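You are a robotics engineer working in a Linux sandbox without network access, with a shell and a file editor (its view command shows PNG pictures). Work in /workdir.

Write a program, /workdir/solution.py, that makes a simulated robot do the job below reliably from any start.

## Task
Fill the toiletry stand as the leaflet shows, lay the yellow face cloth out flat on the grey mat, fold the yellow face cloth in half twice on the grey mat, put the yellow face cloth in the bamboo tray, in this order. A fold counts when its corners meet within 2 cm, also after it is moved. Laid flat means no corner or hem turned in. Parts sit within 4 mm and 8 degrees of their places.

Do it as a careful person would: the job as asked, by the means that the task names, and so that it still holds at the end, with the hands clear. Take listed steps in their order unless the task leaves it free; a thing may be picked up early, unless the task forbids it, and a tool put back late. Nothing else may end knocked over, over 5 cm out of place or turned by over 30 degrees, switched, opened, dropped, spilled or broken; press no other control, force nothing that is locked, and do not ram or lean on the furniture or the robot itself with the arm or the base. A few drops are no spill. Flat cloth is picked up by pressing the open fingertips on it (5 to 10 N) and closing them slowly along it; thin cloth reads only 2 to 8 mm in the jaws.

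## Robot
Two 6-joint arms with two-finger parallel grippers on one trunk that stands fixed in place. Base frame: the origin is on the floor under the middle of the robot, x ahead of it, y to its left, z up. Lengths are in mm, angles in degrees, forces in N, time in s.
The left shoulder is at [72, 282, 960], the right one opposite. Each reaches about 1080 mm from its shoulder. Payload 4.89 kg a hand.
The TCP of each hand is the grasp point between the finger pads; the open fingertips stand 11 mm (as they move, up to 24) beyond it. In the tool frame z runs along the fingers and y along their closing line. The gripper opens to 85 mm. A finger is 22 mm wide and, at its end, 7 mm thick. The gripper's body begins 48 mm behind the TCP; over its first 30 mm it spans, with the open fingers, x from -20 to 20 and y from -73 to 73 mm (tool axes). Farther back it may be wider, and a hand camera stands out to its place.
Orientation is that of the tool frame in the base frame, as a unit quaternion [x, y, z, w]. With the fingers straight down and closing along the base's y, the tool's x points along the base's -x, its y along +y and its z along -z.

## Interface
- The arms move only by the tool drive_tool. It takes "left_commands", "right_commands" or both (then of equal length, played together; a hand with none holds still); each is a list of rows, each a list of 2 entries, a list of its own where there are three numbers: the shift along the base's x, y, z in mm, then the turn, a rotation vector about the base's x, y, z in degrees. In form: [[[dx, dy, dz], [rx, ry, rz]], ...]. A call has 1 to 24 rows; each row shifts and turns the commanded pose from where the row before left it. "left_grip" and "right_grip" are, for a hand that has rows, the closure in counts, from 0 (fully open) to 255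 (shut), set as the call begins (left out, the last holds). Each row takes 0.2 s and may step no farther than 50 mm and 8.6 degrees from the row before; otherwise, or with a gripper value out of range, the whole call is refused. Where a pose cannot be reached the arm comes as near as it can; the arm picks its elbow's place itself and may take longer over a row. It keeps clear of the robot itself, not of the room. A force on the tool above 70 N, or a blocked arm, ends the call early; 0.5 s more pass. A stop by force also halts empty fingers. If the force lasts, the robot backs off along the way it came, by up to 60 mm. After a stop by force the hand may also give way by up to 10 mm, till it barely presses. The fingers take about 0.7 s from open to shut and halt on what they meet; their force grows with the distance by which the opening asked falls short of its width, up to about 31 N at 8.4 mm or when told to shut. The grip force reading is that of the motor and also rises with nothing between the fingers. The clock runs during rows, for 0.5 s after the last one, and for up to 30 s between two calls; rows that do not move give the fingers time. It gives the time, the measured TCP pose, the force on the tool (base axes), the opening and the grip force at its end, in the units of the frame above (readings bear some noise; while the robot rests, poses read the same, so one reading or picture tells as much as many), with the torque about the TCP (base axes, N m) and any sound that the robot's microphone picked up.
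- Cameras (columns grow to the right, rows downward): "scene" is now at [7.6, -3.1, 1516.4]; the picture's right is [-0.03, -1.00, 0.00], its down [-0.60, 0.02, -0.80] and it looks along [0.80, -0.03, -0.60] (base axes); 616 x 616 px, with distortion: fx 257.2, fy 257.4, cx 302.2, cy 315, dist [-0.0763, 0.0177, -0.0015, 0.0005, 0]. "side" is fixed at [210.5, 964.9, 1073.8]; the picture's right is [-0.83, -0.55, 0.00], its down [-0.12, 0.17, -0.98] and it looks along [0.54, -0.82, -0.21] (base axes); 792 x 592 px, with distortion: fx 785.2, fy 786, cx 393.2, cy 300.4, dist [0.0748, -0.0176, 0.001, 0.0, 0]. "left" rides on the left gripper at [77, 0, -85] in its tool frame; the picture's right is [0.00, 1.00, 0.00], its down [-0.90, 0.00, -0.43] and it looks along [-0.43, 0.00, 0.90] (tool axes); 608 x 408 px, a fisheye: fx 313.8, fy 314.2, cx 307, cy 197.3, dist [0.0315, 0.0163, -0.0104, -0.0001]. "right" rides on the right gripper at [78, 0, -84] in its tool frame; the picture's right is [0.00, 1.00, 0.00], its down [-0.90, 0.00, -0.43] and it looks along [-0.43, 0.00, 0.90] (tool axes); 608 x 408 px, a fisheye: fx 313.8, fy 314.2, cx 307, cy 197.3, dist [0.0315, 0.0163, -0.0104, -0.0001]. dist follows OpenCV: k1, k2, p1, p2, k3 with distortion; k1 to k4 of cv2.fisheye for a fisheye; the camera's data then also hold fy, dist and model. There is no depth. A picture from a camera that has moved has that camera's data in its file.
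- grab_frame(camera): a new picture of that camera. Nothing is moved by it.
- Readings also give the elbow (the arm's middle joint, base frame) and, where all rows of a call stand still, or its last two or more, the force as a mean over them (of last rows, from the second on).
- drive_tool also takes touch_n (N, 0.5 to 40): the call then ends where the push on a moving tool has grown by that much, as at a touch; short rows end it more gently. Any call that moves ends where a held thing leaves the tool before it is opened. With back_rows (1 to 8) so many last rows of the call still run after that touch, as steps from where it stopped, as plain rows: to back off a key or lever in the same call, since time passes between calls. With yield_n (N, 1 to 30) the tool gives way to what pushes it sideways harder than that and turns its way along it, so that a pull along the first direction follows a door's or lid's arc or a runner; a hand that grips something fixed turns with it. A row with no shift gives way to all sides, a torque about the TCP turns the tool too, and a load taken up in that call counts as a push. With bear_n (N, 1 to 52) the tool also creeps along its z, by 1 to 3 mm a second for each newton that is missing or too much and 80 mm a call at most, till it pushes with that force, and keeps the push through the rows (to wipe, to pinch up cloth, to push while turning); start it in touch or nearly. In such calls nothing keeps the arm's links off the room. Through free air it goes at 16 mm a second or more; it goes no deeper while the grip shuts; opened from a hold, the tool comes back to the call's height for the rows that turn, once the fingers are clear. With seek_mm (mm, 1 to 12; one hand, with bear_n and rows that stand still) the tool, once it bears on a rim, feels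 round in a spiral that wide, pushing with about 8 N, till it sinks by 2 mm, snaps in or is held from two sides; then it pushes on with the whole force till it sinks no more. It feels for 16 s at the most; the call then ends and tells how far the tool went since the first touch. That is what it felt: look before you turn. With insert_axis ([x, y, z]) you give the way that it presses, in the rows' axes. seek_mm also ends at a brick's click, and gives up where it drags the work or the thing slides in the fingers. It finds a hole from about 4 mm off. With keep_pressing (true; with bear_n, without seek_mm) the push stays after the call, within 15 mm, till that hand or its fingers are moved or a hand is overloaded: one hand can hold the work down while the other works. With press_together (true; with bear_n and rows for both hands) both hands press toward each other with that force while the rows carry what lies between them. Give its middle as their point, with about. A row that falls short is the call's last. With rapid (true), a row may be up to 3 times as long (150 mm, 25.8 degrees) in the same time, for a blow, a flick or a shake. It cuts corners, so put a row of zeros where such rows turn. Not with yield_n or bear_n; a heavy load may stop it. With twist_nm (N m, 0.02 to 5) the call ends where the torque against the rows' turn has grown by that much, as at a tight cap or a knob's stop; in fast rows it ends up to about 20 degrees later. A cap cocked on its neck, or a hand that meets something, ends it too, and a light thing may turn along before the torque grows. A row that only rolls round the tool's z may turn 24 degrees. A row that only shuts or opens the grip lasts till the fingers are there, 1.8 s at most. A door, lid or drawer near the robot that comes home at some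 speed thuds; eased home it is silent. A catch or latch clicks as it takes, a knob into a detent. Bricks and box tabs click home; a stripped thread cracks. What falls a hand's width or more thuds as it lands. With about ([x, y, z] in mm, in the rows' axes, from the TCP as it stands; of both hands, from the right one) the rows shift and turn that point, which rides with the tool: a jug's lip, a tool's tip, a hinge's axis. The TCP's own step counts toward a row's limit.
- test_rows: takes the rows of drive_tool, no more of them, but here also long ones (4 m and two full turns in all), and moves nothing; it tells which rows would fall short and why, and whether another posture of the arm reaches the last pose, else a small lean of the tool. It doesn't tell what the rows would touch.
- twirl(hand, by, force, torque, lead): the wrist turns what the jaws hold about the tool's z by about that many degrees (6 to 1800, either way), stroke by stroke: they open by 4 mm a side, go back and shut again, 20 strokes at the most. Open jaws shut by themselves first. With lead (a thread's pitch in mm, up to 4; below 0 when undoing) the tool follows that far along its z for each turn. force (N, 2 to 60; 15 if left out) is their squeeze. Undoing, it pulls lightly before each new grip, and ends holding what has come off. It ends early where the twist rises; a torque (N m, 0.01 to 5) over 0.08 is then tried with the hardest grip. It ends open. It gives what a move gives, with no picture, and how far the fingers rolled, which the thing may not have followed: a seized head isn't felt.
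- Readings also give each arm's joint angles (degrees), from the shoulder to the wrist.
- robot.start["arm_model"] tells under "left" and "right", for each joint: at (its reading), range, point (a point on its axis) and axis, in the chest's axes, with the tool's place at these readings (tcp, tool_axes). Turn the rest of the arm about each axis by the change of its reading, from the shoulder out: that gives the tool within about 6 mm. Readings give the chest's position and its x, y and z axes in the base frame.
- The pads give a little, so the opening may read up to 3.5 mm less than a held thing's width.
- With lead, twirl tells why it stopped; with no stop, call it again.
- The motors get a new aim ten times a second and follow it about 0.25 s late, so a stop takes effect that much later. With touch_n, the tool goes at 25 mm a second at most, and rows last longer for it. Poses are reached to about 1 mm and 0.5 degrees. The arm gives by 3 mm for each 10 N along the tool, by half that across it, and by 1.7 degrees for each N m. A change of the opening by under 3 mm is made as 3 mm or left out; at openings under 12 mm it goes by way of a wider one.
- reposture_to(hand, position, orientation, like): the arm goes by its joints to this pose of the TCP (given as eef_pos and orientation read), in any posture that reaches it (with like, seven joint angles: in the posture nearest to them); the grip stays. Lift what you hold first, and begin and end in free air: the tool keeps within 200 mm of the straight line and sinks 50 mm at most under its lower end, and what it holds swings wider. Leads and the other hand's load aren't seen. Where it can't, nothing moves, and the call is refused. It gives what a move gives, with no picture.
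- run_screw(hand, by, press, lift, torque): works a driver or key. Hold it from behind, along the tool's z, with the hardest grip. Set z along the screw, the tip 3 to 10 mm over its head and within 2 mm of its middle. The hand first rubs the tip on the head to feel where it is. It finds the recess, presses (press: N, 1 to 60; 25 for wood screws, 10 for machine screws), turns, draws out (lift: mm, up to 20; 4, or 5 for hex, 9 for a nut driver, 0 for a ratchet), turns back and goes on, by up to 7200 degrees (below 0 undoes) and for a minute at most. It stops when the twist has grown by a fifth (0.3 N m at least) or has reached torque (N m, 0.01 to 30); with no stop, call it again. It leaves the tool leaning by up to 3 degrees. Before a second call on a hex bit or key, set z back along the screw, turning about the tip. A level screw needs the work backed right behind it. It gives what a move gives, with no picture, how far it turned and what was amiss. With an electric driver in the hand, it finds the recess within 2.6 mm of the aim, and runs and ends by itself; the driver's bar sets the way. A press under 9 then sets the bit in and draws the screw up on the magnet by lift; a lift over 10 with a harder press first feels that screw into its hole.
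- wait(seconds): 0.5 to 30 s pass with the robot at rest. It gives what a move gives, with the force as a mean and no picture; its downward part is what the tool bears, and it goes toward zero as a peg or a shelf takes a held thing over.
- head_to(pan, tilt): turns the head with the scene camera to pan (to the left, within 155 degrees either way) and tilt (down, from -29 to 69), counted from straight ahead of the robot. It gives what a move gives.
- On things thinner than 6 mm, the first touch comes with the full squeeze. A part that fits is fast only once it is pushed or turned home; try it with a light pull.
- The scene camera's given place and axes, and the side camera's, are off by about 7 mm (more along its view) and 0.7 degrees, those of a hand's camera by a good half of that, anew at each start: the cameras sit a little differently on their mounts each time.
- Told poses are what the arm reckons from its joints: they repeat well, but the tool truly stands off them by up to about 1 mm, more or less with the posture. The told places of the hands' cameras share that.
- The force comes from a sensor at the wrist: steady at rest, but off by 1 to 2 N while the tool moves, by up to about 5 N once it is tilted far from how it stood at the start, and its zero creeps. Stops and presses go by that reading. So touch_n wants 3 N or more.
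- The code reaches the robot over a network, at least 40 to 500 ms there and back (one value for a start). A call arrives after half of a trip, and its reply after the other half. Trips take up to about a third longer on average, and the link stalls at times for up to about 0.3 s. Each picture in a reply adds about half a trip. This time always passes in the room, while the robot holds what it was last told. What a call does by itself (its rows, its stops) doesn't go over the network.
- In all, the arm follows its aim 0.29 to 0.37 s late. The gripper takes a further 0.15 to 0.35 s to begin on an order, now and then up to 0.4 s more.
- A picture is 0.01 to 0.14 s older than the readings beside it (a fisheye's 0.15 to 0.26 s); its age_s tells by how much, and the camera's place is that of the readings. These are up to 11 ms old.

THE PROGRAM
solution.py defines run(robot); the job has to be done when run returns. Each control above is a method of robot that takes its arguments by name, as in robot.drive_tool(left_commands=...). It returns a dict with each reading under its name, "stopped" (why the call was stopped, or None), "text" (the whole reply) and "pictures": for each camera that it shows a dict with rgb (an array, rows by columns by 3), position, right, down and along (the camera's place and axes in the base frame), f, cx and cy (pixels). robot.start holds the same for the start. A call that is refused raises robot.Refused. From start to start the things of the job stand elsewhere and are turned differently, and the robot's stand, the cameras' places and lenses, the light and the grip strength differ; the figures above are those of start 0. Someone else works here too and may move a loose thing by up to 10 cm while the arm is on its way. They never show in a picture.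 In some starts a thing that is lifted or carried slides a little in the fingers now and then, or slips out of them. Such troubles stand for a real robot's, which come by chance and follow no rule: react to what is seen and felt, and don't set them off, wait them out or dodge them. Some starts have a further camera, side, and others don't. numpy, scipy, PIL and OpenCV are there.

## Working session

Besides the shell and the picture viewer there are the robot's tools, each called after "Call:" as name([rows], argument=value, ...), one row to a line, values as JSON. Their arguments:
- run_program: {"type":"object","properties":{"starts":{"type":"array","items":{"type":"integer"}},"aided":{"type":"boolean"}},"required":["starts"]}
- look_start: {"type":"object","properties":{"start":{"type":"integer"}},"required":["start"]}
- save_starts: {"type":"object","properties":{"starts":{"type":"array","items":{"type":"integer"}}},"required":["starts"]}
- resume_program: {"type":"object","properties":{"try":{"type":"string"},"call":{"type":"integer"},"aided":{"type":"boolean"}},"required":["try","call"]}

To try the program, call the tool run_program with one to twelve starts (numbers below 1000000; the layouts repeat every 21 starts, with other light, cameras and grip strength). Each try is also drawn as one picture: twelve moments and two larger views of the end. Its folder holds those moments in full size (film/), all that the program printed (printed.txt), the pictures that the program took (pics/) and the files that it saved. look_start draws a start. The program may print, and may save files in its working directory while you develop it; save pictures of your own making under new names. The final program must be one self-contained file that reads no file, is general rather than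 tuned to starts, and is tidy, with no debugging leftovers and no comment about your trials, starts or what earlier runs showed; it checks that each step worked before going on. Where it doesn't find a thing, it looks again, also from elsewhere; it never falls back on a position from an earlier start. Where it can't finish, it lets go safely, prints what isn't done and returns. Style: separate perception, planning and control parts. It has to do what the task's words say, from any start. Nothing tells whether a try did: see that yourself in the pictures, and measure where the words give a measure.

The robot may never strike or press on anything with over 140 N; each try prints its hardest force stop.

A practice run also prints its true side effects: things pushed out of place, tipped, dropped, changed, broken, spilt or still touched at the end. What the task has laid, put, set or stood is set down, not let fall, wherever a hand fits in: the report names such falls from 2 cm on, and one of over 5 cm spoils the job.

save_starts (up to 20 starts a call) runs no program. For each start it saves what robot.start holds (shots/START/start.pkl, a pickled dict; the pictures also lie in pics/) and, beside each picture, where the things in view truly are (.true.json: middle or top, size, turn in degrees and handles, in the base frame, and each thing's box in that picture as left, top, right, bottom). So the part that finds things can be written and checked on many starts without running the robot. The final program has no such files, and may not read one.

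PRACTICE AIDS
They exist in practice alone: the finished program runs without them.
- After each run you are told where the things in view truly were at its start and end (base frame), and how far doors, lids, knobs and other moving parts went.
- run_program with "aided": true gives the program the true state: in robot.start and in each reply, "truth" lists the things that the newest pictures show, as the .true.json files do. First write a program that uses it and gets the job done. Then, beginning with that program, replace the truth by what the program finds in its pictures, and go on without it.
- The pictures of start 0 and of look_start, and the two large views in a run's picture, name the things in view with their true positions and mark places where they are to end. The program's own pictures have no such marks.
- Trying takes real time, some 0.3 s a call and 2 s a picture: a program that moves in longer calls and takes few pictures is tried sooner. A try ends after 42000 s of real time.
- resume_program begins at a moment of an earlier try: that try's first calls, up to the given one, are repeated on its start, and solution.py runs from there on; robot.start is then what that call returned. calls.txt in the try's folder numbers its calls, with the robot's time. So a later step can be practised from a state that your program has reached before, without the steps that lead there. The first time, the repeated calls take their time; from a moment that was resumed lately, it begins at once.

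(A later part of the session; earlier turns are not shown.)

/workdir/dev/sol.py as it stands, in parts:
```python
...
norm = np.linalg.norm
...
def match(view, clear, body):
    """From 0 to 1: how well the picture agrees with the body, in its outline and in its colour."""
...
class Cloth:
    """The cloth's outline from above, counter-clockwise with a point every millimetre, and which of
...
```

```bash
cd /workdir/dev; cat > f1d.py <<'EOF'
import sys,glob,numpy as np,re,ast,pickle
np.set_printoptions(precision=1,suppress=True,linewidth=220)
R=[];I=[];N_=[]
for r in sys.argv[1:]:
  for d in sorted(glob.glob('/workdir/runs/%03d_*'%int(r))):
    c=None; st=None; L=open(d+'/log.txt').read().splitlines(); n=0
    for i,l in enumerate(L):
        if l.startswith('      C'): c=np.array(eval(l[8:l.rindex(']')+1]),float)
        if '> find_cloth Cloth([' in l: K=np.array(ast.literal_eval(l[l.index('[['):l.rindex(']]')+2]),float)
        if '> plan_first_fold (' in l:
            idx=[int(np.linalg.norm(c[:,:2]-k,axis=1).argmin()) for k in K]; st=dict(K=K,c0=c[idx],H={}); u=K[1]-K[2]+K[0]-K[3]; u/=np.linalg.norm(u); A=np.array([[u[1],-u[0]],u]); n+=1
        if st is None: continue
        m=re.match(r'\[\d+\] (\w+) t=\d+ L\[(.*?)\].* R\[(.*?)\]',l)
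        if m and m[1]=='lead': st['c1']=c[idx]; st['h1']=h
        if m and m[1]=='release' and 'c2' not in st and 'c1' in st: st['c2']=c[idx]; st['h2']=h
        if m: h=np.array([m[2].split(),m[3].split()],float)
        if '> judge_folded' in l:
            if 'c2' in st:
                f=lambda v:(v[...,:2]@A.T); F=[0,3]; N=[1,2]; c3=c[idx]
                R.append(np.array([f(c3[F]-c3[N]),f(st['c0'][F][:,:2]-st['K'][F]),f(st['c0'][N][:,:2]-st['K'][N]),f(st['c1'][F]-st['h1']),f(st['c1'][N]-st['c0'][N]),f(st['c2'][F]-st['h2']),f(st['c2'][F]-st['c2'][N]),f(c3[F]-st['c2'][F]),f(c3[N]-st['c1'][N]),f(st['c0'][F]-st['c0'][N])]).reshape(10,4)); I.append(idx); N_.append((d[14:],n))
            st=None
R=np.array(R); I=np.array(I); ok=(np.abs(R[:,0,[0,2]]).max(1)<14)&(R[:,0,[1,3]].max(1)<6); print(len(R),ok.sum())
for k in np.lexsort((I[:,1],I[:,0],I[:,0]%2)): print(N_[k],I[k],R[k,0].round(),'shear',R[k,9].round(),'top-hand',R[k,5].round(),'drag',(R[k,4]+R[k,8]).round(),'' if ok[k] else 'X')
for p in (0,1):
  Q=R[ok&(I[:,0]%2==p)]; print('parity',p,len(Q))
  for i,n in enumerate('gap far_err near_err far-hand drag top-hand_end gap_end release bottom_later shear'.split()):
    print('  %-13s'%n,'mean',Q[:,i].mean(0),'sd',Q[:,i].std(0))
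EOF
python3 f1d.py 70 71
```

```text
40 38
('070_start57', 4) [0 1 2 3] [ -4. -13.  21. -11.] shear [285.  -0. 287.  -2.] top-hand [ 12.  17.   8. -15.] drag [19.  0. 17. -2.] X
('070_start64', 1) [0 1 2 3] [ 8. -8.  9. -7.] shear [282.   1. 286.   1.] top-hand [ 4. 10. -2. -1.] drag [ 8. -3. 18. -2.] 
('070_start78', 1) [0 1 2 3] [ -9. -18.  12. -13.] shear [286.  -2. 285.   1.] top-hand [ 14.  14.   2. -16.] drag [18.  1. 18. -0.] 
('070_start79', 2) [0 1 2 3] [-5. -8.  6. -4.] shear [280.   1. 284.  13.] top-hand [15. 14. 14. -8.] drag [12. -0. 15. -0.] 
('071_start84', 1) [0 1 2 3] [-6. -7.  3. -2.] shear [276.   4. 286.   1.] top-hand [-2.  6. -2. -0.] drag [11.  4. 19. -0.] 
('071_start86', 2) [0 1 2 3] [-1. -5.  6. -2.] shear [282.  -4. 282.  -1.] top-hand [ 13.  15.  13. -12.] drag [15. -1. 14. -2.] 
('071_start90', 1) [0 1 2 3] [18.  2.  4.  7.] shear [281.   6. 287.  10.] top-hand [ 3. 14. -2.  5.] drag [ 9.  0. 19. -1.] X
('071_start94', 2) [0 1 2 3] [-4. -6.  6. -2.] shear [281.   8. 281.  11.] top-hand [ 13.  18.  12. -14.] drag [13.  4. 12.  1.] 
('070_start57', 5) [0 3 2 1] [-10.  -9.   6.  -4.] shear [283.   1. 281.   7.] top-hand [ 11.  16.  14. -12.] drag [17. -0. 13. -1.] 
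('070_start79', 1) [0 3 2 1] [-11. -14.   8. -10.] shear [281.   2. 282.   7.] top-hand [ 13.  16.  14. -13.] drag [15.  0. 13.  0.] 
('070_start61', 4) [2 1 0 3] [-13. -13.   8.  -8.] shear [276.   9. 283.  10.] top-hand [ 13.  15.  13. -11.] drag [10.  5. 13.  1.] 
('070_start80', 2) [2 3 0 1] [-13. -13.   8.  -8.] shear [280.   2. 286.   5.] top-hand [ 12.  14.  11. -14.] drag [13.  3. 13.  2.] 
('070_start57', 1) [1 0 3 2] [-11. -18.   4. -13.] shear [280.   0. 283.   3.] top-hand [ 12.  15.  12. -16.] drag [13.  1. 17.  0.] 
('070_start57', 6) [1 0 3 2] [ -1. -14.   2.  -5.] shear [284.  -6. 286.  -1.] top-hand [13. 14. 16. -8.] drag [14. -1. 15. -1.] 
('070_start60', 1) [1 0 3 2] [ -7. -12.   6. -10.] shear [279.   6. 283.   8.] top-hand [ 14.  20.  15. -12.] drag [12.  0. 16.  0.] 
('070_start61', 1) [1 0 3 2] [-11. -17.   9. -17.] shear [282.   0. 283.   6.] top-hand [ 12.  16.  13. -17.] drag [14.  1. 15.  2.] 
('070_start66', 1) [1 0 3 2] [ -7. -16.   7. -12.] shear [280.  -3. 284.   2.] top-hand [ 14.  14.  13. -14.] drag [15.  2. 15.  2.] 
('070_start72', 1) [1 0 3 2] [-12. -12.   4.  -6.] shear [283.   4. 283.   6.] top-hand [ 12.  17.  13. -14.] drag [15.  1. 16.  0.] 
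('070_start75', 1) [1 0 3 2] [-6. -9.  7. -7.] shear [280.   0. 284.   3.] top-hand [ 13.  16.  13. -13.] drag [12. -1. 16. -0.] 
('070_start77', 1) [1 0 3 2] [-11.  -9.   1.  -8.] shear [282.  -2. 281.   3.] top-hand [ 12.  18.  13. -15.] drag [15. -1. 16. -0.] 
('070_start80', 1) [1 0 3 2] [ -5. -18.  10. -13.] shear [281.   0. 284.   3.] top-hand [ 10.  16.  11. -14.] drag [14.  1. 16.  0.] 
('071_start86', 1) [1 0 3 2] [-0. -4. -0. -2.] shear [280.  -1. 283.   7.] top-hand [ 14.  17.  13. -13.] drag [13. -1. 16. -0.] 
('071_start88', 1) [1 0 3 2] [ -5. -12.   5.  -8.] shear [283.  -3. 281.   3.] top-hand [ 13.  14.  13. -13.] drag [14.  1. 13.  1.] 
('071_start89', 1) [1 0 3 2] [ -5. -15.   7. -10.] shear [282.  -5. 282.   2.] top-hand [ 14.  13.  13. -14.] drag [13.  2. 14.  2.] 
('071_start91', 1) [1 0 3 2] [-8. -9.  4. -6.] shear [282.  -4. 281.   1.] top-hand [ 13.  14.  12. -14.] drag [14.  1. 14. -0.] 
('071_start92', 1) [1 0 3 2] [ -5. -15.   6. -10.] shear [283.  -6. 285.  -1.] top-hand [ 13.  12.  12. -16.] drag [13.  1. 16. -0.] 
('071_start94', 1) [1 0 3 2] [ -9. -15.   5. -12.] shear [284.  -1. 281.   5.] top-hand [ 12.  16.  13. -17.] drag [14.  2. 15.  2.] 
('071_start95', 1) [1 0 3 2] [ -4. -14.  -8.  -5.] shear [285.  -3. 286.   5.] top-hand [13. 14.  1. -2.] drag [15.  1. 19.  2.] 
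('071_start97', 1) [1 0 3 2] [ -8. -15.   4. -12.] shear [283.  -5. 282.   4.] top-hand [ 13.  17.  13. -13.] drag [13.  1. 15.  1.] 
('071_start98', 1) [1 0 3 2] [ -9. -11.   5.  -8.] shear [281.  -1. 285.   2.] top-hand [ 13.  14.  14. -16.] drag [13. -0. 16. -0.] 
('071_start99', 1) [1 0 3 2] [ -8. -11.   1.  -6.] shear [283.  -8. 284.  -4.] top-hand [ 13.  15.  12. -14.] drag [16.  0. 17. -1.] 
('071_start92', 3) [1 2 3 0] [-1. -9.  4. -7.] shear [289. -14. 283. -10.] top-hand [ 13.  13.  13. -19.] drag [17. -0. 15. -1.] 
('070_start57', 2) [3 0 1 2] [-2. -9.  5. -4.] shear [282.   5. 281.  11.] top-hand [ 10.  17.  12. -12.] drag [11.  0. 16.  0.] 
('070_start64', 2) [3 0 1 2] [ -5. -11.   2.  -9.] shear [282.  -1. 282.   2.] top-hand [ 13.  16.  13. -13.] drag [11. -2. 18. -2.] 
('070_start78', 2) [3 0 1 2] [-12. -13.   1.   0.] shear [284.   0. 287.   2.] top-hand [ 3. -9.  8. -6.] drag [19.  1. 17.  0.] 
('071_start90', 2) [3 0 1 2] [-10. -13.   6. -10.] shear [282.   0. 280.   4.] top-hand [ 12.  17.  12. -15.] drag [14.  3. 13.  2.] 
('071_start92', 2) [3 0 1 2] [-1. -2.  1. -3.] shear [280.  -7. 282.  -0.] top-hand [ 13.  16.  12. -11.] drag [13. -1. 14. -2.] 
('070_start61', 2) [3 2 1 0] [ -3. -17.  14. -15.] shear [285. -12. 280.  -8.] top-hand [ -3.   1.  15. -14.] drag [19.  3. 11.  1.] 
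('070_start61', 3) [3 2 1 0] [ -5. -10.   5.  -8.] shear [287.  -7. 288.  -8.] top-hand [ 13.  11.  13. -12.] drag [17. -1. 19. -4.] 
('070_start62', 1) [3 2 1 0] [-10. -15.   6. -11.] shear [283.   0. 283.   3.] top-hand [ 13.  15.  14. -14.] drag [15. -0. 15. -0.] 
parity 0 10
  gap           mean [ -6.4 -10.1   7.2  -6. ] sd [6.1 3.9 2.2 3.7]
  far_err       mean [-1.3 -0.1 -1.7  2.1] sd [1.7 1.5 2.3 2.9]
  near_err      mean [ 0.7 -1.4 -0.8 -0.5] sd [3.4 1.8 0.6 1.3]
  far-hand      mean [ 1.1 12.   1.  -8.8] sd [0.9 4.3 0.6 4.7]
  drag          mean [14.9  0.1 14.9 -0.1] sd [2.4 1.9 2.6 1.3]
  top-hand_end  mean [ 10.6  13.8   8.9 -10.1] sd [5.  3.2 6.4 5.2]
  gap_end       mean [40.8 -6.4 42.8 -4.3] sd [8.2 2.4 8.3 6.5]
  release       mean [-48.8  -2.6 -35.6  -1.7] sd [9.6 3.4 8.7 5.5]
  bottom_later  mean [-1.7  1.2 -0.1  0. ] sd [2.1 1.5 0.3 0. ]
  shear         mean [280.7   2.3 283.6   5.6] sd [2.8 3.8 2.  4.5]
parity 1 28
  gap           mean [ -6.5 -12.3   4.4  -8.5] sd [3.5 3.8 3.8 3.9]
  far_err       mean [-0.9 -1.3 -1.3  0.7] sd [2.1 1.6 1.9 1.9]
  near_err      mean [ 0.1  0.7 -1.4  0.3] sd [1.2 1.5 1.5 1.1]
  far-hand      mean [  1.1  11.9   1.3 -12.1] sd [0.8 5.8 0.7 5.3]
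  drag          mean [14.3  0.4 15.8  0.2] sd [2.1 1.3 1.6 1.4]
  top-hand_end  mean [ 11.8  13.8  12.4 -13.2] sd [3.5 5.4 2.6 3.2]
  gap_end       mean [43.6 -8.5 46.  -8.6] sd [5.5 6.4 3.8 3.9]
  release       mean [-50.2  -3.8 -41.8   0. ] sd [6.2 5.7 2.4 2.7]
  bottom_later  mean [-0.1  0.  -0.2 -0.1] sd [0.3 0.2 0.4 0.3]
  shear         mean [282.5  -2.6 283.1   1.9] sd [2.2 4.5 2.  4.7]
```

```bash
cd /workdir/dev; ls; wc -l src/*; cat src/54_cloth.py
```

```text
__pycache__
bench.py
build.py
cl.py
cl0.py
crop.py
cs.py
cs2.py
cs3.py
cv.py
draw.py
e079.txt
ed.py
ends.py
f1.py
f1d.py
f2.py
gaps.py
lg.sh
lib0.py
mont.py
names.py
pn.py
pu.py
pv.py
queue.txt
res.py
rr.sh
seq.py
sl.py
sol.py
sp.py
spy.py
src
src_bak1
src_bak2
src_bak3
src_bak4
src_bak5
src_bak6
stages.py
t1.py
t2.py
t3.py
t4.py
t5.py
t6.py
t7.py
t8.py
t9.py
t_cal.py
t_cal2.py
t_cal3.py
t_cloth0.py
t_col.py
t_edge.py
t_parts.py
t_tray.py
t_tray2.py
tail_cloth.py
tail_data.py
tail_drop.py
tail_loop.py
tail_r.py
tail_s.py
tail_stand.py
tail_x.py
tail_y.py
tail_z.py
tops.py
tv.py
var.py
   213 src/10_base.py
   105 src/15_things.py
   278 src/20_view.py
   234 src/22_parts.py
   128 src/24_cloth.py
    54 src/26_judge.py
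   156 src/30_plan_parts.py
   255 src/32_plan_cloth.py
    94 src/40_control.py
    55 src/50_job.py
   195 src/52_stand.py
   278 src/54_cloth.py
    29 src/60_run.py
  2074 total


class ClothJob:
    """Spreads the cloth on the mat, folds it twice and lays it in the tray."""

    MOST_STEPS = 80
    ALLOWED_GAPS = (17.0, 20.0)      # between a fold's corners as the camera shows them: at first, and at the most
    SHORTFALL = 10.0                 # the most by which the first fold's upper layer may end short of the lower one
    PRESS = 7.0
    EMPTY, FOUR_LAYERS = 1.5, 7.0    # the least that the jaws read with one layer and with four

    def __init__(self, place, bodies, stand):
        self.place, self.arms, self.mat = place, place.arms, place.mat
        self.bodies, self.stand, self.tray = bodies, stand, None
        self.safe_height, self.allowed_gap = place.table_z + 170, self.ALLOWED_GAPS[0]
        self.shunned, self.stretchings = [], 0    # places not to pinch again at once; stretchings in a row

    @property
    def around(self):
        return Surroundings(self.mat, self.place.edge, self.bodies, [self.stand] + walls_of(self.tray))

    def run(self):
        """Look at the cloth and do the step that is due, till it lies folded in the tray."""
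        self.locate_tray()
        folds = 0
        for step in range(self.MOST_STEPS):
            self.allowed_gap = np.interp(step, [0.2 * self.MOST_STEPS, 0.8 * self.MOST_STEPS], self.ALLOWED_GAPS)
            cloth = self.locate_cloth(layers=2 ** folds)
            if folds == 2 and self.is_folded_twice(cloth, -self.mat.axes.sum(0)):
                if self.take_to_tray(cloth):
                    return
                folds = 0
            elif folds and self.is_folded_once(cloth):
                folds = 1 + self.fold(cloth, plan_second_fold(cloth, self.around), 30)
            elif judge_flat(cloth, self.mat):
                self.shunned, self.stretchings = [], 0
                folds = int(self.fold(cloth, plan_first_fold(cloth, self.around), 25))
            else:
                folds = 0
                self.spread(cloth)
        raise Trouble("the cloth does not stay flat or folded")

    # Looking

    def aside(self, hand):
        return self.place.above_mat(-200, 430 * SIDE[hand], 300)

    def stand_aside(self, hands):
        for hand in hands:
            if norm(self.arms.pose(hand).pos - self.aside(hand).pos) > 20:
                self.arms.travel({hand: self.aside(hand)}, self.safe_height)

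    def view_from(self, hand, pose):
        """A picture from a pose, with the other hand out of the way."""
        self.arms.travel({hand: pose, OTHER[hand]: self.aside(OTHER[hand])}, self.safe_height, FULL_OPENING)
        return self.arms.look(hand)

    def locate_tray(self):
        for lookout in ((-60, -330, 360), (-120, -300, 300), (-40, -420, 360), (0, -240, 360), (-120, -450, 300)):
            view = self.view_from("right", self.place.above_mat(*lookout))
            self.tray = find_tray(view, self.place.region(0, -350, (700, 700)))
            if self.tray:
                return
        raise Trouble("the tray is not to be seen")

    def over_mat(self):
        return self.place.above_mat(-110, 10, 375, 0, (6, 0))

    def locate_cloth(self, layers):
        """The cloth: on the mat, or else wherever it lies."""
        z = self.mat.z + CLOTH_THICKNESS * (layers - 0.4)
        cloth = find_cloth(self.view_from("left", self.over_mat()), z)
        if cloth and cloth.is_whole and self.mat.outside_by(cloth.centre) < 0:
            return cloth
        for lookout in ((40, -330, 330), (-170, -330, 360), (40, -100, 360), (-40, -520, 360), (-170, 100, 360)):
            cloth = cloth or find_cloth(self.view_from("right", self.place.above_mat(*lookout)), z)
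        if cloth is None:
            raise Trouble("the cloth is not to be seen")
        for _ in range(3):
            hand = "left" if cloth.centre[1] > 0 else "right"
            cloth = find_cloth(self.view_from(hand, Pose(at_height(cloth.centre - [70, 0], z + 330))), z) or cloth
            if cloth.is_whole:
                break
        return cloth

    def ends_at(self, hand, cloth, direction):
        """Where the layers end at the corner that lies farthest in a direction, seen from close above."""
        corner, after, _, before = cloth.corners_from(direction)
        inward = unit(unit(after - corner) + unit(before - corner))
        return find_layer_ends(self.view_from(hand, plan_close_look(corner, inward, cloth.z)), corner, inward, cloth.z)

    def is_folded_once(self, cloth):
        """An upper layer that falls short is refused early, since the second fold would hide its corners.
        The near side's length tells of a lower corner that the upper layer overshoots and hides."""
        def meets(hand):
            ends = self.ends_at(hand, cloth, [-1, SIDE[hand]] @ self.mat.axes)
            return judge_meeting(ends, self.ALLOWED_GAPS[1]) and max((ends[0] - ends) @ self.mat.axes[0]) < self.SHORTFALL

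        return judge_folded(cloth, 2, 1) and cloth.sides[1] < CLOTH_SIDE + 14 and all(map(meets, HANDS))

    def is_folded_twice(self, cloth, toward_loose_corner):
        return (judge_folded(cloth, 2, 2)
                and judge_meeting(self.ends_at("right", cloth, toward_loose_corner), self.allowed_gap))

    # Handling

    def holding(self, hands):
        return [hand for hand in hands if self.EMPTY < self.arms.opening(hand) < 30]

    def pinch(self, pinch, cloth):
        """Press the open fingertips on the cloth and close them along it. Says whether all hold cloth."""
        hands = list(pinch.poses)
        self.stand_aside([hand for hand in HANDS if hand not in hands + self.holding(HANDS)])
        above = {hand: pose.up(45) for hand, pose in pinch.poses.items()}
        if self.arms.travel(above, self.safe_height, pinch.opening) or not judge_unmoved(self.arms.look(hands[0]), cloth):
            return False
        down = {hand: [pose] for hand, pose in pinch.poses.items()}
        if self.arms.move(down, step=5, touch_n=self.PRESS) == "fell short":
            return False
        for _ in range(4):
            self.arms.bear(hands, self.PRESS)
            if all(self.arms.force(hand)[2] > 0.6 * self.PRESS for hand in hands):
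                break
        for opening in pinch.gathering:
            self.arms.move({hand: [self.arms.pose(hand).moved(pinch.advance)] for hand in hands},
                           dict.fromkeys(hands, opening), settle=1, bear_n=self.PRESS)
        self.arms.set_opening(hands, 0)
        self.arms.move({hand: [self.arms.pose(hand).up(14)] for hand in hands}, step=7, settle=1)
        return self.holding(hands) == hands

    def lead(self, ways, step=22):
        """Move hands that hold the cloth. Says whether they got there and still hold it."""
        return not self.arms.move(ways, step=step, settle=1) and self.holding(ways) == list(ways)

    def release(self, hands, opening=40):
        """Open the fingers and draw them out of the cloth, backward along their length and up."""
        self.arms.set_opening(hands, opening)
        ways = {}
        for hand in hands:
            pose = self.arms.pose(hand)
            back = at_height(-pose.axes[:2, 2], 0)
            ways[hand] = [pose.moved(30 * back).up(25), pose.moved(60 * back).up(120)]
        self.arms.move(ways, step=20)

    def give_up_hold(self):
        """Let go of the cloth; if it hangs from a hand or is held beside the mat, first lay it on the mat."""
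        hands = self.holding(HANDS)
        places = [tips_of(self.arms.pose(hand)) for hand in hands]
        if any(place[2] > self.mat.z + 70 or self.mat.outside_by(place) > 0 for place in places):
            hand = hands[-1]
            self.release([OTHER[hand]])
            self.stand_aside([OTHER[hand]])
            pose = self.arms.pose(hand)
            way = [self.place.above_mat(x, SIDE[hand] * y, height, pose.yaw)
                   for x, y, height in ((50, -40, 400), (-100, 100, 55))]
            self.arms.go(hand, pose.at(at_height(pose.pos, self.mat.z + 400)), *way, step=25)
            self.release([hand])
        else:
            self.release(HANDS)

    # The steps

    def spread(self, cloth):
        """Lift the cloth and lay it on the mat flatter than it was: by two corners if they show, else by a tip."""
        pinch = plan_corner_pair(cloth, self.around, self.shunned) if self.stretchings < 3 else None
        tip, tip_pinch = plan_first_tip(cloth, self.around, self.shunned) or (None, None)
        self.stretchings = self.stretchings + 1 if pinch else 0
        if pinch:
            done = self.pinch(pinch, cloth) and self.stretch(away=True)
        elif tip:
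            pinch = tip_pinch
            done = self.pinch(pinch, cloth) and self.unfurl(tip)
        else:
            pinch = plan_middle_pinch(cloth, self.around)
            if pinch is None:
                raise Trouble("the cloth lies where the hands cannot pinch it")
            done = self.pinch(pinch, cloth) and self.lead({hand: [pose.up(100)] for hand, pose in pinch.poses.items()})
        if done:
            self.shunned = [tips_of(self.arms.pose(hand))[:2] for hand in self.holding(HANDS)]
        else:
            self.shunned = self.shunned[-4:] + [tips_of(pose)[:2] for pose in pinch.poses.values()]
        self.give_up_hold()

    def stretch(self, away):
        """Let the cloth hang between both hands and lay it on the mat."""
        def poses():
            return {hand: self.arms.pose(hand) for hand in HANDS}

        if not self.lead(plan_stretching(poses(), self.mat, away)[0], 30):
            return False
        slack = CLOTH_SIDE - 2 * FROM_SIDE + 6 - norm(tips_of(poses()["left"]) - tips_of(poses()["right"]))
        if slack > 0:
            apart = {hand: [pose.moved([0, SIDE[hand] * slack / 2, 0])] for hand, pose in poses().items()}
            self.arms.move(apart, step=1.5, touch_n=3)
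        return self.lead(plan_stretching(poses(), self.mat, away)[1], 25)

    def unfurl(self, tip):
        """Draw the cloth out across the mat by one tip; then take it by a second one too, and stretch it."""
        hanging, laying = plan_unfurling(self.arms.pose("right"), tip, self.mat, self.tray)
        if not (self.lead({"right": hanging}, 35) and self.lead({"right": laying}, 25)):
            return False
        self.arms.travel({"left": self.over_mat()}, self.safe_height, FULL_OPENING)
        cloth = find_cloth(self.arms.look("left"), self.mat.z + 3)
        pinch = cloth and plan_second_tip(cloth, self.arms.pose("right").pos[:2], self.around)
        return pinch is None or self.pinch(pinch, cloth) and self.stretch(away=False)

    def fold(self, cloth, plan, opening):
        """Carry a fold out and open the fingers so far. Says whether they took the cloth all the way."""
        if plan is None:
            self.spread(cloth)
            return False
        pinch, ways = plan
        if not (self.pinch(pinch, cloth) and self.lead(ways, 20)):
            self.give_up_hold()
            return False
        self.release(list(ways), opening)
        return True

    def push(self, way):
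        """Set the open fingertips down behind the folded cloth and push it over the mat."""
        self.stand_aside(["left"])
        self.arms.travel({"right": way[0].up(42)}, self.safe_height, FULL_OPENING)
        if not self.arms.go("right", way[0].up(1), step=4, touch_n=4):
            self.arms.go("right", *way, step=7, settle=1)
        pose = self.arms.pose("right")
        pose = pose.moved(at_height(12 * heading(pose.yaw), 3))
        self.arms.go("right", pose, pose.up(60), step=20)

    def grip_at_edge(self, grip):
        """Take the overhanging corner from above and below; the lower finger comes from beneath it, as it may droop.
        Says whether the jaws hold all four layers."""
        before, beneath = (grip.moved(at_height(run * unit(grip.lean), -10)) for run in (-70, 9))
        self.arms.travel({"right": before}, self.safe_height, FULL_OPENING)
        if not self.arms.go("right", beneath, step=5, touch_n=6, settle=1):
            self.arms.set_opening(["right"], 58)
            self.arms.go("right", grip, step=5, settle=1)
            self.arms.set_opening(["right"], 0)
            if self.FOUR_LAYERS < self.arms.opening("right") < 30:
                return True
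            self.arms.set_opening(["right"], FULL_OPENING)
        self.arms.go("right", before, step=10)
        return False

    def pick_folded(self, cloth):
        """Push the corner where all layers end over the table's edge, and take it there. Gives the grip, or None."""
        quarter = cloth.corners_from(-self.mat.axes.sum(0))
        for _ in range(5):
            way = plan_push(quarter, self.around)
            if plan_edge_grip(quarter, self.around) is None:
                self.push(way)
            self.locate_tray()
            view = self.view_from("right", Pose(way[-1].pos + at_height(-70 * heading(way[-1].yaw), 217)))
            cloth = find_cloth(view, self.mat.z + 10)
            if not (cloth and judge_folded(cloth, 2, 2)):
                return None
            quarter = cloth.corners_from(-heading(way[-1].yaw + 45))
            grip = plan_edge_grip(quarter, self.around)
            if grip and self.grip_at_edge(grip):
                return grip
        return None

    def take_to_tray(self, cloth):
        """Lay the folded cloth in the tray. Says whether it lies in there, still folded."""
        grip = self.pick_folded(cloth)
        if grip is None:
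            return False
        lifting, laying = plan_carry(grip, self.tray, self.mat)
        if not (self.lead(lifting, 20) and self.lead(laying, 16)):
            self.give_up_hold()
            return False
        self.arms.set_opening(["right"], 36)
        pose = self.arms.pose("right")
        back = pose.moved(-50 * pose.axes[:, 2])
        self.arms.go("right", back, back.up(80), step=12)
        self.locate_tray()
        view = self.view_from("right", Pose(at_height(self.tray.centre - [50, 0], self.tray.z + 185)))
        cloth = find_cloth(view, self.tray.z - 5)
        return bool(cloth and self.tray.outside_by(cloth.outline).max() < 0 and self.is_folded_twice(cloth, -pose.lean))
```

```bash
cd /workdir/dev; cat src/32_plan_cloth.py; cat src/26_judge.py
```

```text
# ------------------------------------------------------------------------------------------------------
# Spreading, folding and carrying the cloth
# ------------------------------------------------------------------------------------------------------

SHUT_TIPS = 23.0
FROM_SIDE, FROM_HEM = 16.0, 20.0    # where a corner is pinched
OVERHANG = 36.0                     # how far the folded cloth's corner is pushed over the table's edge


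@dataclass(frozen=True)
class Pinch:
    """Poses just over the cloth for one hand or both and how wide the fingers begin; then the openings by
    which they gather the cloth, and how the hands advance with each of these."""
    poses: dict
    opening: float = 42.0
    gathering: tuple = (16.0,)
    advance: tuple = (0.0, 0.0, 0.0)


@dataclass(frozen=True)
class Surroundings:
    """The mat, the table's edge, and what the hands have to keep clear of."""
    mat: Rect
    edge: Edge
    bodies: list
    boxes: list

    def allows(self, hand, pose, opening):
        fingertips = pose.to_base([[0, side * opening / 2, SHUT_TIPS] for side in (1, -1)])
        return (self.edge.overhang(fingertips).max() < -10 and yaw_is_possible(hand, pose.pos, pose.yaw)
                and wrist_span(hand, pose) <= LONGEST_SPAN + 1
                and all(clearance(pose, share * opening, self.bodies, self.boxes) > 0 for share in (1, 0.5, 0)))


def tips_of(pose):
    return pose.to_base([0, 0, SHUT_TIPS])


def tips_at(hand, xy, z, yaw, lean=(0.0, 0.0)):
    """A pose within reach that has the shut fingertips at a point."""
    tips = at_height(xy, z)
    pose = Pose(tips, yaw, lean)
    pose = within_reach(hand, pose.moved(tips - tips_of(pose)))
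    return pose.moved(tips - tips_of(pose))


def level_pinch(hand, xy, z, yaw):
    """Like tips_at, but it leans sideways first to gain reach, which leaves both fingertips at one height."""
    sideways = heading(yaw) * np.sign(heading(yaw) @ outward_from(hand, xy))
    poses = [tips_at(hand, xy, z, yaw, lean * sideways) for lean in range(0, 19, 2)]
    return min(poses, key=lambda pose: slant_of(pose) + norm(pose.lean) / 10)


def slant_of(pose):
    """By how many degrees the closing line is off the level."""
    return float(np.degrees(np.arcsin(abs(pose.axes[2, 1]))))


def plan_tip_pinch(hand, tip, around, liked_yaw):
    """A pinch at a tip: across one of its hems if it looks like a true corner, else along its middle; or None."""
    grips = [(tip.pos + FROM_HEM * tip.inward, tip.inward)]
    if tip.flaw < 1.1:
        grips = [(tip.apex + FROM_SIDE * along + FROM_HEM * across, across)
                 for along, across in (tip.edges, tip.edges[::-1])]
    poses = [level_pinch(hand, place, around.mat.z + 11, yaw)
             for place, across in grips for yaw in yaws_closing_along(across, liked_yaw)]
    poses = [pose for pose in poses if around.allows(hand, pose, Pinch.opening)]
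    if not poses:
        return None
    return Pinch({hand: min(poses, key=lambda pose: abs(pose.yaw - liked_yaw) + 15 * slant_of(pose))})


def plan_first_tip(cloth, around, shunned):
    """The tip by which the right hand is to lift the cloth, and its pinch; or None."""
    def cost(tip):
        return tip.flaw + norm(tip.pos - around.mat.centre) / 150 + 2 * sum(norm(tip.pos - at) < 55 for at in shunned)

    for tip in sorted(cloth.tips, key=cost):
        pinch = plan_tip_pinch("right", tip, around, 0)
        if pinch:
            return tip, pinch
    return None


def plan_middle_pinch(cloth, around):
    """A pinch of either hand well inside the cloth, to fetch it from where its tips cannot be had; or None."""
    places = sorted((cloth.centre + cloth.outline[::40]) / 2, key=lambda place: norm(place - around.mat.centre))
    for place, yaw in product([cloth.centre] + places, (0, 45, -45, 90)):
        hand = "left" if place[1] > 0 else "right"
        pose = level_pinch(hand, place, around.mat.z + 11, yaw)
        if cloth.depth_at(place) > Pinch.opening / 2 and around.allows(hand, pose, Pinch.opening):
            return Pinch({hand: pose})
    return None


def plan_unfurling(pose, tip, mat, tray):
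    """The right hand's way to let the cloth hang from one tip, and its way to lay it across the mat,
    which ends short of the tray."""
    start, way, top = tips_of(pose)[:2], heading(-105), mat.centre + [-10, 120]
    yaw = pose.yaw + wrap(bearing(way) - bearing(-tip.inward))
    if not yaw_is_possible("right", top, yaw):
        yaw = wrap(yaw, 180)
    hanging = [tips_at("right", start + share * (top - start), mat.z + height, pose.yaw + share * (yaw - pose.yaw))
               for share, height in ((0.05, 240), (0.3, 400), (1, 384))]
    end = 350 - np.clip(20 - tray.outside_by(top + 350 * way), 0, 60)
    laying = [tips_at("right", top + run * way, mat.z + height, yaw) for run, height in ((90, 254), (230, 114), (end, 54))]
    return hanging, laying


def plan_second_tip(cloth, held, around):
    """A pinch of the left hand at the side of a cloth that the right hand holds at one end, or None."""
    if not cloth.tips:
        return None
    tail = max(cloth.tips, key=lambda tip: norm(tip.pos - held))
    sides = [tip for tip in cloth.tips if tip is not tail and 0.7 < norm(tip.pos - held) / CLOTH_SIDE < 1.23]
    for tip in sorted(sides, key=lambda tip: 15 * tip.flaw - abs(cross(unit(tail.pos - held), tip.pos - held))):
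        pinch = plan_tip_pinch("left", tip, around, 150 if tip.pos[0] > around.mat.centre[0] else 0)
        if pinch:
            return pinch
    return None


def plan_hem_pinch(left, right, inward, around):
    """A pinch across a hem by both hands, at the corners that end it; or None."""
    along, poses = unit(left - right), {}
    for hand, corner in (("left", left), ("right", right)):
        place = corner - SIDE[hand] * FROM_SIDE * along + FROM_HEM * inward
        options = [level_pinch(hand, place, around.mat.z + 9, yaw) for yaw in yaws_closing_along(inward, 90)]
        poses[hand] = next((pose for pose in options if around.allows(hand, pose, Pinch.opening)), None)
    return Pinch(poses) if all(poses.values()) else None


def plan_corner_pair(cloth, around, shunned):
    """A pinch at the two tips that most likely are neighbouring corners, or None."""
    options = []
    for pair in combinations(cloth.tips, 2):
        left, right = sorted(pair, key=lambda tip: -tip.pos[1])
        span, skew = norm(left.apex - right.apex), abs(bearing(left.apex - right.apex) - 90)
        inward = left_of(unit(left.apex - right.apex))
        inward *= np.sign(inward @ (left.inward + right.inward))
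        cost = (left.flaw + right.flaw + abs(span - CLOTH_SIDE) / 25 + cloth.bow(left, right) / 15 + 0.5 * inward[0]
                + 1.2 * sum(norm(tip.pos - at) < 55 for tip in pair for at in shunned))
        pinch = cost < 6 and skew < 55 and plan_hem_pinch(left.apex, right.apex, inward, around)
        if pinch:
            options.append((cost + skew / 60 + sum(map(slant_of, pinch.poses.values())) / 15, pinch))
    return min(options, key=lambda option: option[0])[1] if options else None


def plan_close_look(corner, inward, z):
    """A hand's pose that has its camera straight over a corner of the cloth."""
    pose = Pose(at_height(corner, z + 155), bearing(inward), -10 * inward)
    return pose.moved(pose.pos - pose.to_base(CAMERA_PLACE))


def plan_stretching(poses, mat, away):
    """The ways of both hands, as far apart as they are, to let the cloth hang and to lay it on the mat:
    away from the robot, or toward it."""
    left, right = (tips_of(poses[hand])[:2] for hand in HANDS)
    span, turn, start = norm(left - right), wrap(90 - bearing(left - right)), mat.to_local((left + right) / 2)

    def way(stations):
        return {hand: [tips_at(hand, mat.to_base([x, y]) + SIDE[hand] * span / 2 * heading(90 - turn * (1 - share)),
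                               mat.z + height, np.clip(poses[hand].yaw + share * turn, -135, 135))
                       for x, y, height, share in stations] for hand in HANDS}

    if away:
        hanging = [(*start, 90, 0), (*(start + [-120, 0]) / 2, 220, 0.5), (-150, 0, 310, 1), (-202, 0, 294, 1)]
        laying = [(-202, 0, 244, 1), (-132, 0, 224, 1), (48, 0, 64, 1), (98, 0, 21, 1), (113, 0, 16, 1)]
    else:
        hanging = [(*start, 94, 0), (*(start + [-60, 0]) / 2, 214, 0.5), (-80, -30, 344, 1), (105, -45, 344, 1)]
        laying = [(95, -45, 294, 1), (5, -40, 204, 1), (-100, -15, 74, 1), (-130, 0, 28, 1)]
    return way(hanging), way(laying)


def fold_way(hand, pose, goal, z, arc):
    """A hand's way from where it pinched to a goal. The arc gives the share of the way, the fingertips' height
    over z and how far the fingers point back toward the crease."""
    start = tips_of(pose)[:2]
    return [tips_at(hand, start + share * (goal - start), z + height, pose.yaw, lean * unit(start - goal))
            for share, height, lean in arc]


def plan_first_fold(cloth, around):
    """The pinch of the far corners, and both hands' ways that lay them on the near ones; or None.
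    They go a little to the right, since the second fold takes the inner layer farther than the outer one."""
    far_left, near_left, near_right, far_right = cloth.corner_points
    inward = unit(near_left + near_right - far_left - far_right)
    pinch = plan_hem_pinch(far_left, far_right, inward, around)
    if pinch is None:
        return None
    leftward = unit(near_left - near_right)
    goals = {"left": near_left - 59 * inward - (FROM_SIDE + 4.5) * leftward,
             "right": near_right - 55 * inward + (FROM_SIDE - 10.5) * leftward}
    arc = ((0.05, 29, 0), (0.2, 69, 0), (0.5, 99, 10), (0.8, 76, 25), (0.95, 44, 30), (1, 26, 30))
    return pinch, {hand: fold_way(hand, pinch.poses[hand], goals[hand], around.mat.z, arc) for hand in HANDS}


def plan_second_fold(cloth, around):
    """The left hand's pinch of both layers at the left end, and its way that lays it on the right end; or None.
    The hand advances as it closes, so that the inner finger stays put and does not drag the upper layer."""
    far_left, near_left, near_right, far_right = cloth.corners
    start, end = 0.65 * near_left + 0.35 * far_left, 0.65 * near_right + 0.35 * far_right
    way = unit(end - start)
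    pose = tips_at("left", start + 19 * way, around.mat.z + 11, yaws_closing_along(way, 0)[0], 9 * way)
    if not around.allows("left", pose, 50):
        return None
    arc = ((0.16, 30, -6), (0.2, 70, 0), (0.5, 105, 10), (0.8, 80, 24), (0.95, 45, 30), (1, 21, 30))
    return (Pinch({"left": pose}, 50, (38.7, 27.3, 16), at_height(7.3 * way, 0)),
            {"left": fold_way("left", pose, end - 38 * way + left_of(way), around.mat.z, arc)})


def plan_push(quarter, around):
    """The right hand's way, with the open fingertips behind the first crease, that pushes and turns the folded
    cloth till its loose corner points over the table's edge. The corners begin with that one.
    The fingers lean over the crease, so that it cannot roll up along them."""
    edge, mat, middle = around.edge, around.mat, quarter.mean(0)
    crease = (quarter[1] + quarter[2]) / 2
    turn = wrap(bearing(edge.inward) - bearing(middle - quarter[0]))
    ahead = bearing(-left_of(quarter[2] - quarter[1]))
    run = min(0.0, edge.overhang(middle) + norm(middle - quarter[0]) - OVERHANG)
    way = heading(np.clip(wrap(ahead + turn * 0.65 - bearing(edge.inward)), -50, 50) + bearing(edge.inward))
    shift = run * way / (way @ edge.inward)
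    poses = []
    for share, gap in ((0, 25), (0, 6), (0.25, 6), (0.5, 6), (0.75, 6), (1, 6)):
        yaw = ahead + share * turn
        pose = tips_at("right", middle + share * shift + (norm(crease - middle) + gap) * heading(yaw), mat.z + 7, yaw,
                       22 * heading(yaw))
        poses.append(pose.moved((SHUT_TIPS - tip_length(FULL_OPENING)) * pose.axes[:, 2]))
    return poses


def plan_edge_grip(quarter, around):
    """The right hand's pose with one finger under the loose corner and one over it; None unless it overhangs enough."""
    corner, inward = quarter[0], unit(quarter[2] - quarter[0])
    overhang = around.edge.overhang(corner)
    if overhang < OVERHANG - 5:
        return None
    place = corner + min(40, overhang + 2) * inward + 5 * left_of(inward)
    return tips_at("right", place, around.mat.z + 6, yaws_closing_along(inward, -90)[0], 60 * inward)


def plan_carry(grip, tray, mat):
    """The right hand's way to lift the folded cloth by a corner, and its way to lay it along the tray's diagonal."""
    start, inward, length = tips_of(grip)[:2], unit(grip.lean), 170.0
    lifting = [tips_at("right", start + run * inward, mat.z + height, grip.yaw, grip.lean)
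               for run, height in ((3, 39), (25, 90), (76, 158), (94, length + 55))]
    turn = wrap(tray.yaw + 25 - bearing(inward), 90) + 20
    inward, floor = heading(bearing(inward) + turn), tray.z - TRAY_HEIGHT + TRAY_FLOOR
    middle = tray.centre + 7 * left_of(inward)
    laying = [tips_at("right", middle + run * inward, floor + height, grip.yaw + turn, lean * inward)
              for run, height, lean in ((65, length + 55, 60), (65, 156, 60), (35, 128, 60), (-7, 82, 60),
                                        (-43, 41, 50), (-55, 24, 40))]
    return {"right": lifting}, {"right": laying}


def judge_flat(cloth, mat):
    """Whether the cloth lies on the mat with no corner or hem turned in."""
    return bool(cloth.is_whole and np.abs(cloth.sides - CLOTH_SIDE - 2).max() < 9 and cloth.bluntness < 9
                and cloth.waviness < 10 and mat.outside_by(cloth.corners).max() < 0)


def judge_folded(cloth, layers_deep, layers_wide):
    """Whether the outline is that of the cloth folded so often each way, with its corners together."""
    excess = cloth.size - CLOTH_SIDE / np.array([layers_deep, layers_wide])
    return bool(cloth.is_whole and -18 < excess.min() and excess.max() < 20 and cloth.bluntness < 22
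                and cloth.waviness < 18)


def find_top_edge(view, corner, along, inward, z):
    """The line on which the uppermost layer ends near a corner: the innermost straight step from shade to light."""
    depths, slopes, run = np.arange(-15, 40, 0.5), np.arange(-0.24, 0.25, 0.04), np.arange(15.0, 55.0)
    across = depths[:, None, None] + slopes[:, None] * (run - run.mean())
    probes = at_height(corner + across[..., None] * inward + run[:, None] * along, z)
    tone = np.log(view.sample(view.lightness, probes) + 6)
    steps = np.percentile(tone[3:] - tone[:-3], 30, axis=2)
    strongest = steps.max(1)
    peaks = np.flatnonzero((strongest > 0.03) & (strongest == maximum_filter1d(strongest, 7)))
    i = peaks[-1] if len(peaks) else strongest.argmax()
    return corner + depths[i:i + 4].mean() * inward + run.mean() * along, unit(along + slopes[steps[i].argmax()] * inward)


def find_layer_ends(view, corner, inward, z):
    """Where layers end at a corner of the folded cloth: first the uppermost layer's corner, then all those
    that stand out of the outline. None if the corner is not there."""
    cloth = find_cloth(view, z)
    if cloth is None or abs(cloth.depth_at(corner)) > 25:
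        return None
    sides = heading(bearing(inward) + np.array([-45, 45]))
    top = crossing(find_top_edge(view, corner, *sides, z), find_top_edge(view, corner, *sides[::-1], z))
    near = np.flatnonzero(norm(cloth.outline - corner, axis=1) < 50)
    outermost = near[(cloth.outline[near] @ inward).argmin()]
    return np.vstack([top, cloth.outline[outermost], cloth.outline[np.intersect1d(cloth.bends(5, 140), near)]])


def judge_meeting(ends, allowed_gap):
    """Whether the layers' ends at a corner all lie within a gap of each other."""
    return ends is not None and bool(norm(ends[:, None] - ends, axis=2).max() <= allowed_gap)


def judge_unmoved(view, cloth):
    """Whether the cloth under the hand still has its outline where it was."""
    outward = -left_of(unit(np.roll(cloth.outline, -8, 0) - np.roll(cloth.outline, 8, 0)))
    inside, outside = (at_height(cloth.outline + way * 12 * outward, cloth.z) for way in (-1, 1))
    near = norm(cloth.outline - view.hand_pose.pos[:2], axis=1) < 90
    visible = near & cloth.seen & (view.sample(view.clear, inside) > 0.9) & (view.sample(view.clear, outside) > 0.9)
    wrong = view.sample(view.yellowness, inside) < view.sample(view.yellowness, outside) + 0.15
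    return bool((wrong & visible).sum() < 20 + 0.5 * visible.sum())
```

```bash
cd /workdir/dev; cp -r src src_bak7; cat ed.py; cat ends.py; cat res.py; cat build.py
```

```text
def sub(f,a,b):
    s=open('/workdir/dev/src/'+f).read(); assert s.count(a)==1,(f,a,s.count(a)); open('/workdir/dev/src/'+f,'w').write(s.replace(a,b))
def cut(f,a,b,new):
    s=open('/workdir/dev/src/'+f).read(); i=s.index(a); j=s.index(b,i) if b else len(s); open('/workdir/dev/src/'+f,'w').write(s[:i]+new+s[j:])
"""ends.py file : lines of start, tray yaw, 12 numbers"""
import sys,numpy as np
M=[]
for l in open(sys.argv[1]):
    v=np.array(l.split(),float); c=v[2:].reshape(4,3); c=c[np.argsort(c[:,2])]; a=np.radians(v[1]+90)
    o=c[1:]-c[0]; o[:,:2]=o[:,:2]@np.array([[np.cos(a),-np.sin(a)],[np.sin(a),np.cos(a)]]); D=c[:,None]-c; M.append(o)
    print(int(v[0]),'xy %.1f 3d %.1f'%(np.linalg.norm(D[...,:2],axis=2).max(),np.linalg.norm(D,axis=2).max()),o.round().astype(int).tolist())
print('mean',np.mean(M,0).round(1).tolist(),'sd',np.std(M,0).round(1).tolist())
"""res.py run : short result of each try"""
import sys,glob,re,ast,numpy as np,collections
for d in sorted(glob.glob('/workdir/runs/%03d_*'%int(sys.argv[1]))):
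    try: L=open(d+'/log.txt').read().splitlines()
    except: print(d,'no log'); continue
    t=[l for l in L if ' t=' in l][-1].split(' t=')[1].split()[0]
    C=[l for l in L if l.startswith('      C')]
    c=np.array(ast.literal_eval(C[-1][8:C[-1].rindex(']')+1])); D=c[:,None]-c[None]; b=c[c[:,2].argmin()]
    n=lambda k:sum(k in l for l in L)
    print(d[18:],'t',t,'takes',n('look left take'),'pairs',n('> plan_stretching')//2,'unf',n('> plan_unfurling'),'f1',n('> plan_first_fold'),'f2',n('> plan_second_fold'),'slides',n('look right pick_folded'),'carry',n('> plan_carry'),'xy %.0f 3d %.0f'%(np.linalg.norm(D[...,:2],axis=2).max(),np.linalg.norm(D,axis=2).max()),(c[np.argsort(c[:,2])][1:]-b).tolist(),[l[:110] for l in L if re.match('Stopped|Done|.*Error',l)])
"""build.py [final | tail.py] : concatenate the sources into solution.py"""
import sys,glob
src=''.join(open(f).read() for f in sorted(glob.glob('/workdir/dev/src/*.py')))
open('/workdir/dev/sol.py','w').write(src)
arg=sys.argv[1] if len(sys.argv)>1 else None
if arg=='lib': sys.exit()
if arg!='final':
    if arg: src+='\n\n'+open(arg).read()
    src+="\n\nimport sys; sys.path.insert(0, '/workdir/dev')\nimport spy\nrun = spy.wrap(run, globals())\n"
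open('/workdir/solution.py','w').write(src)
```

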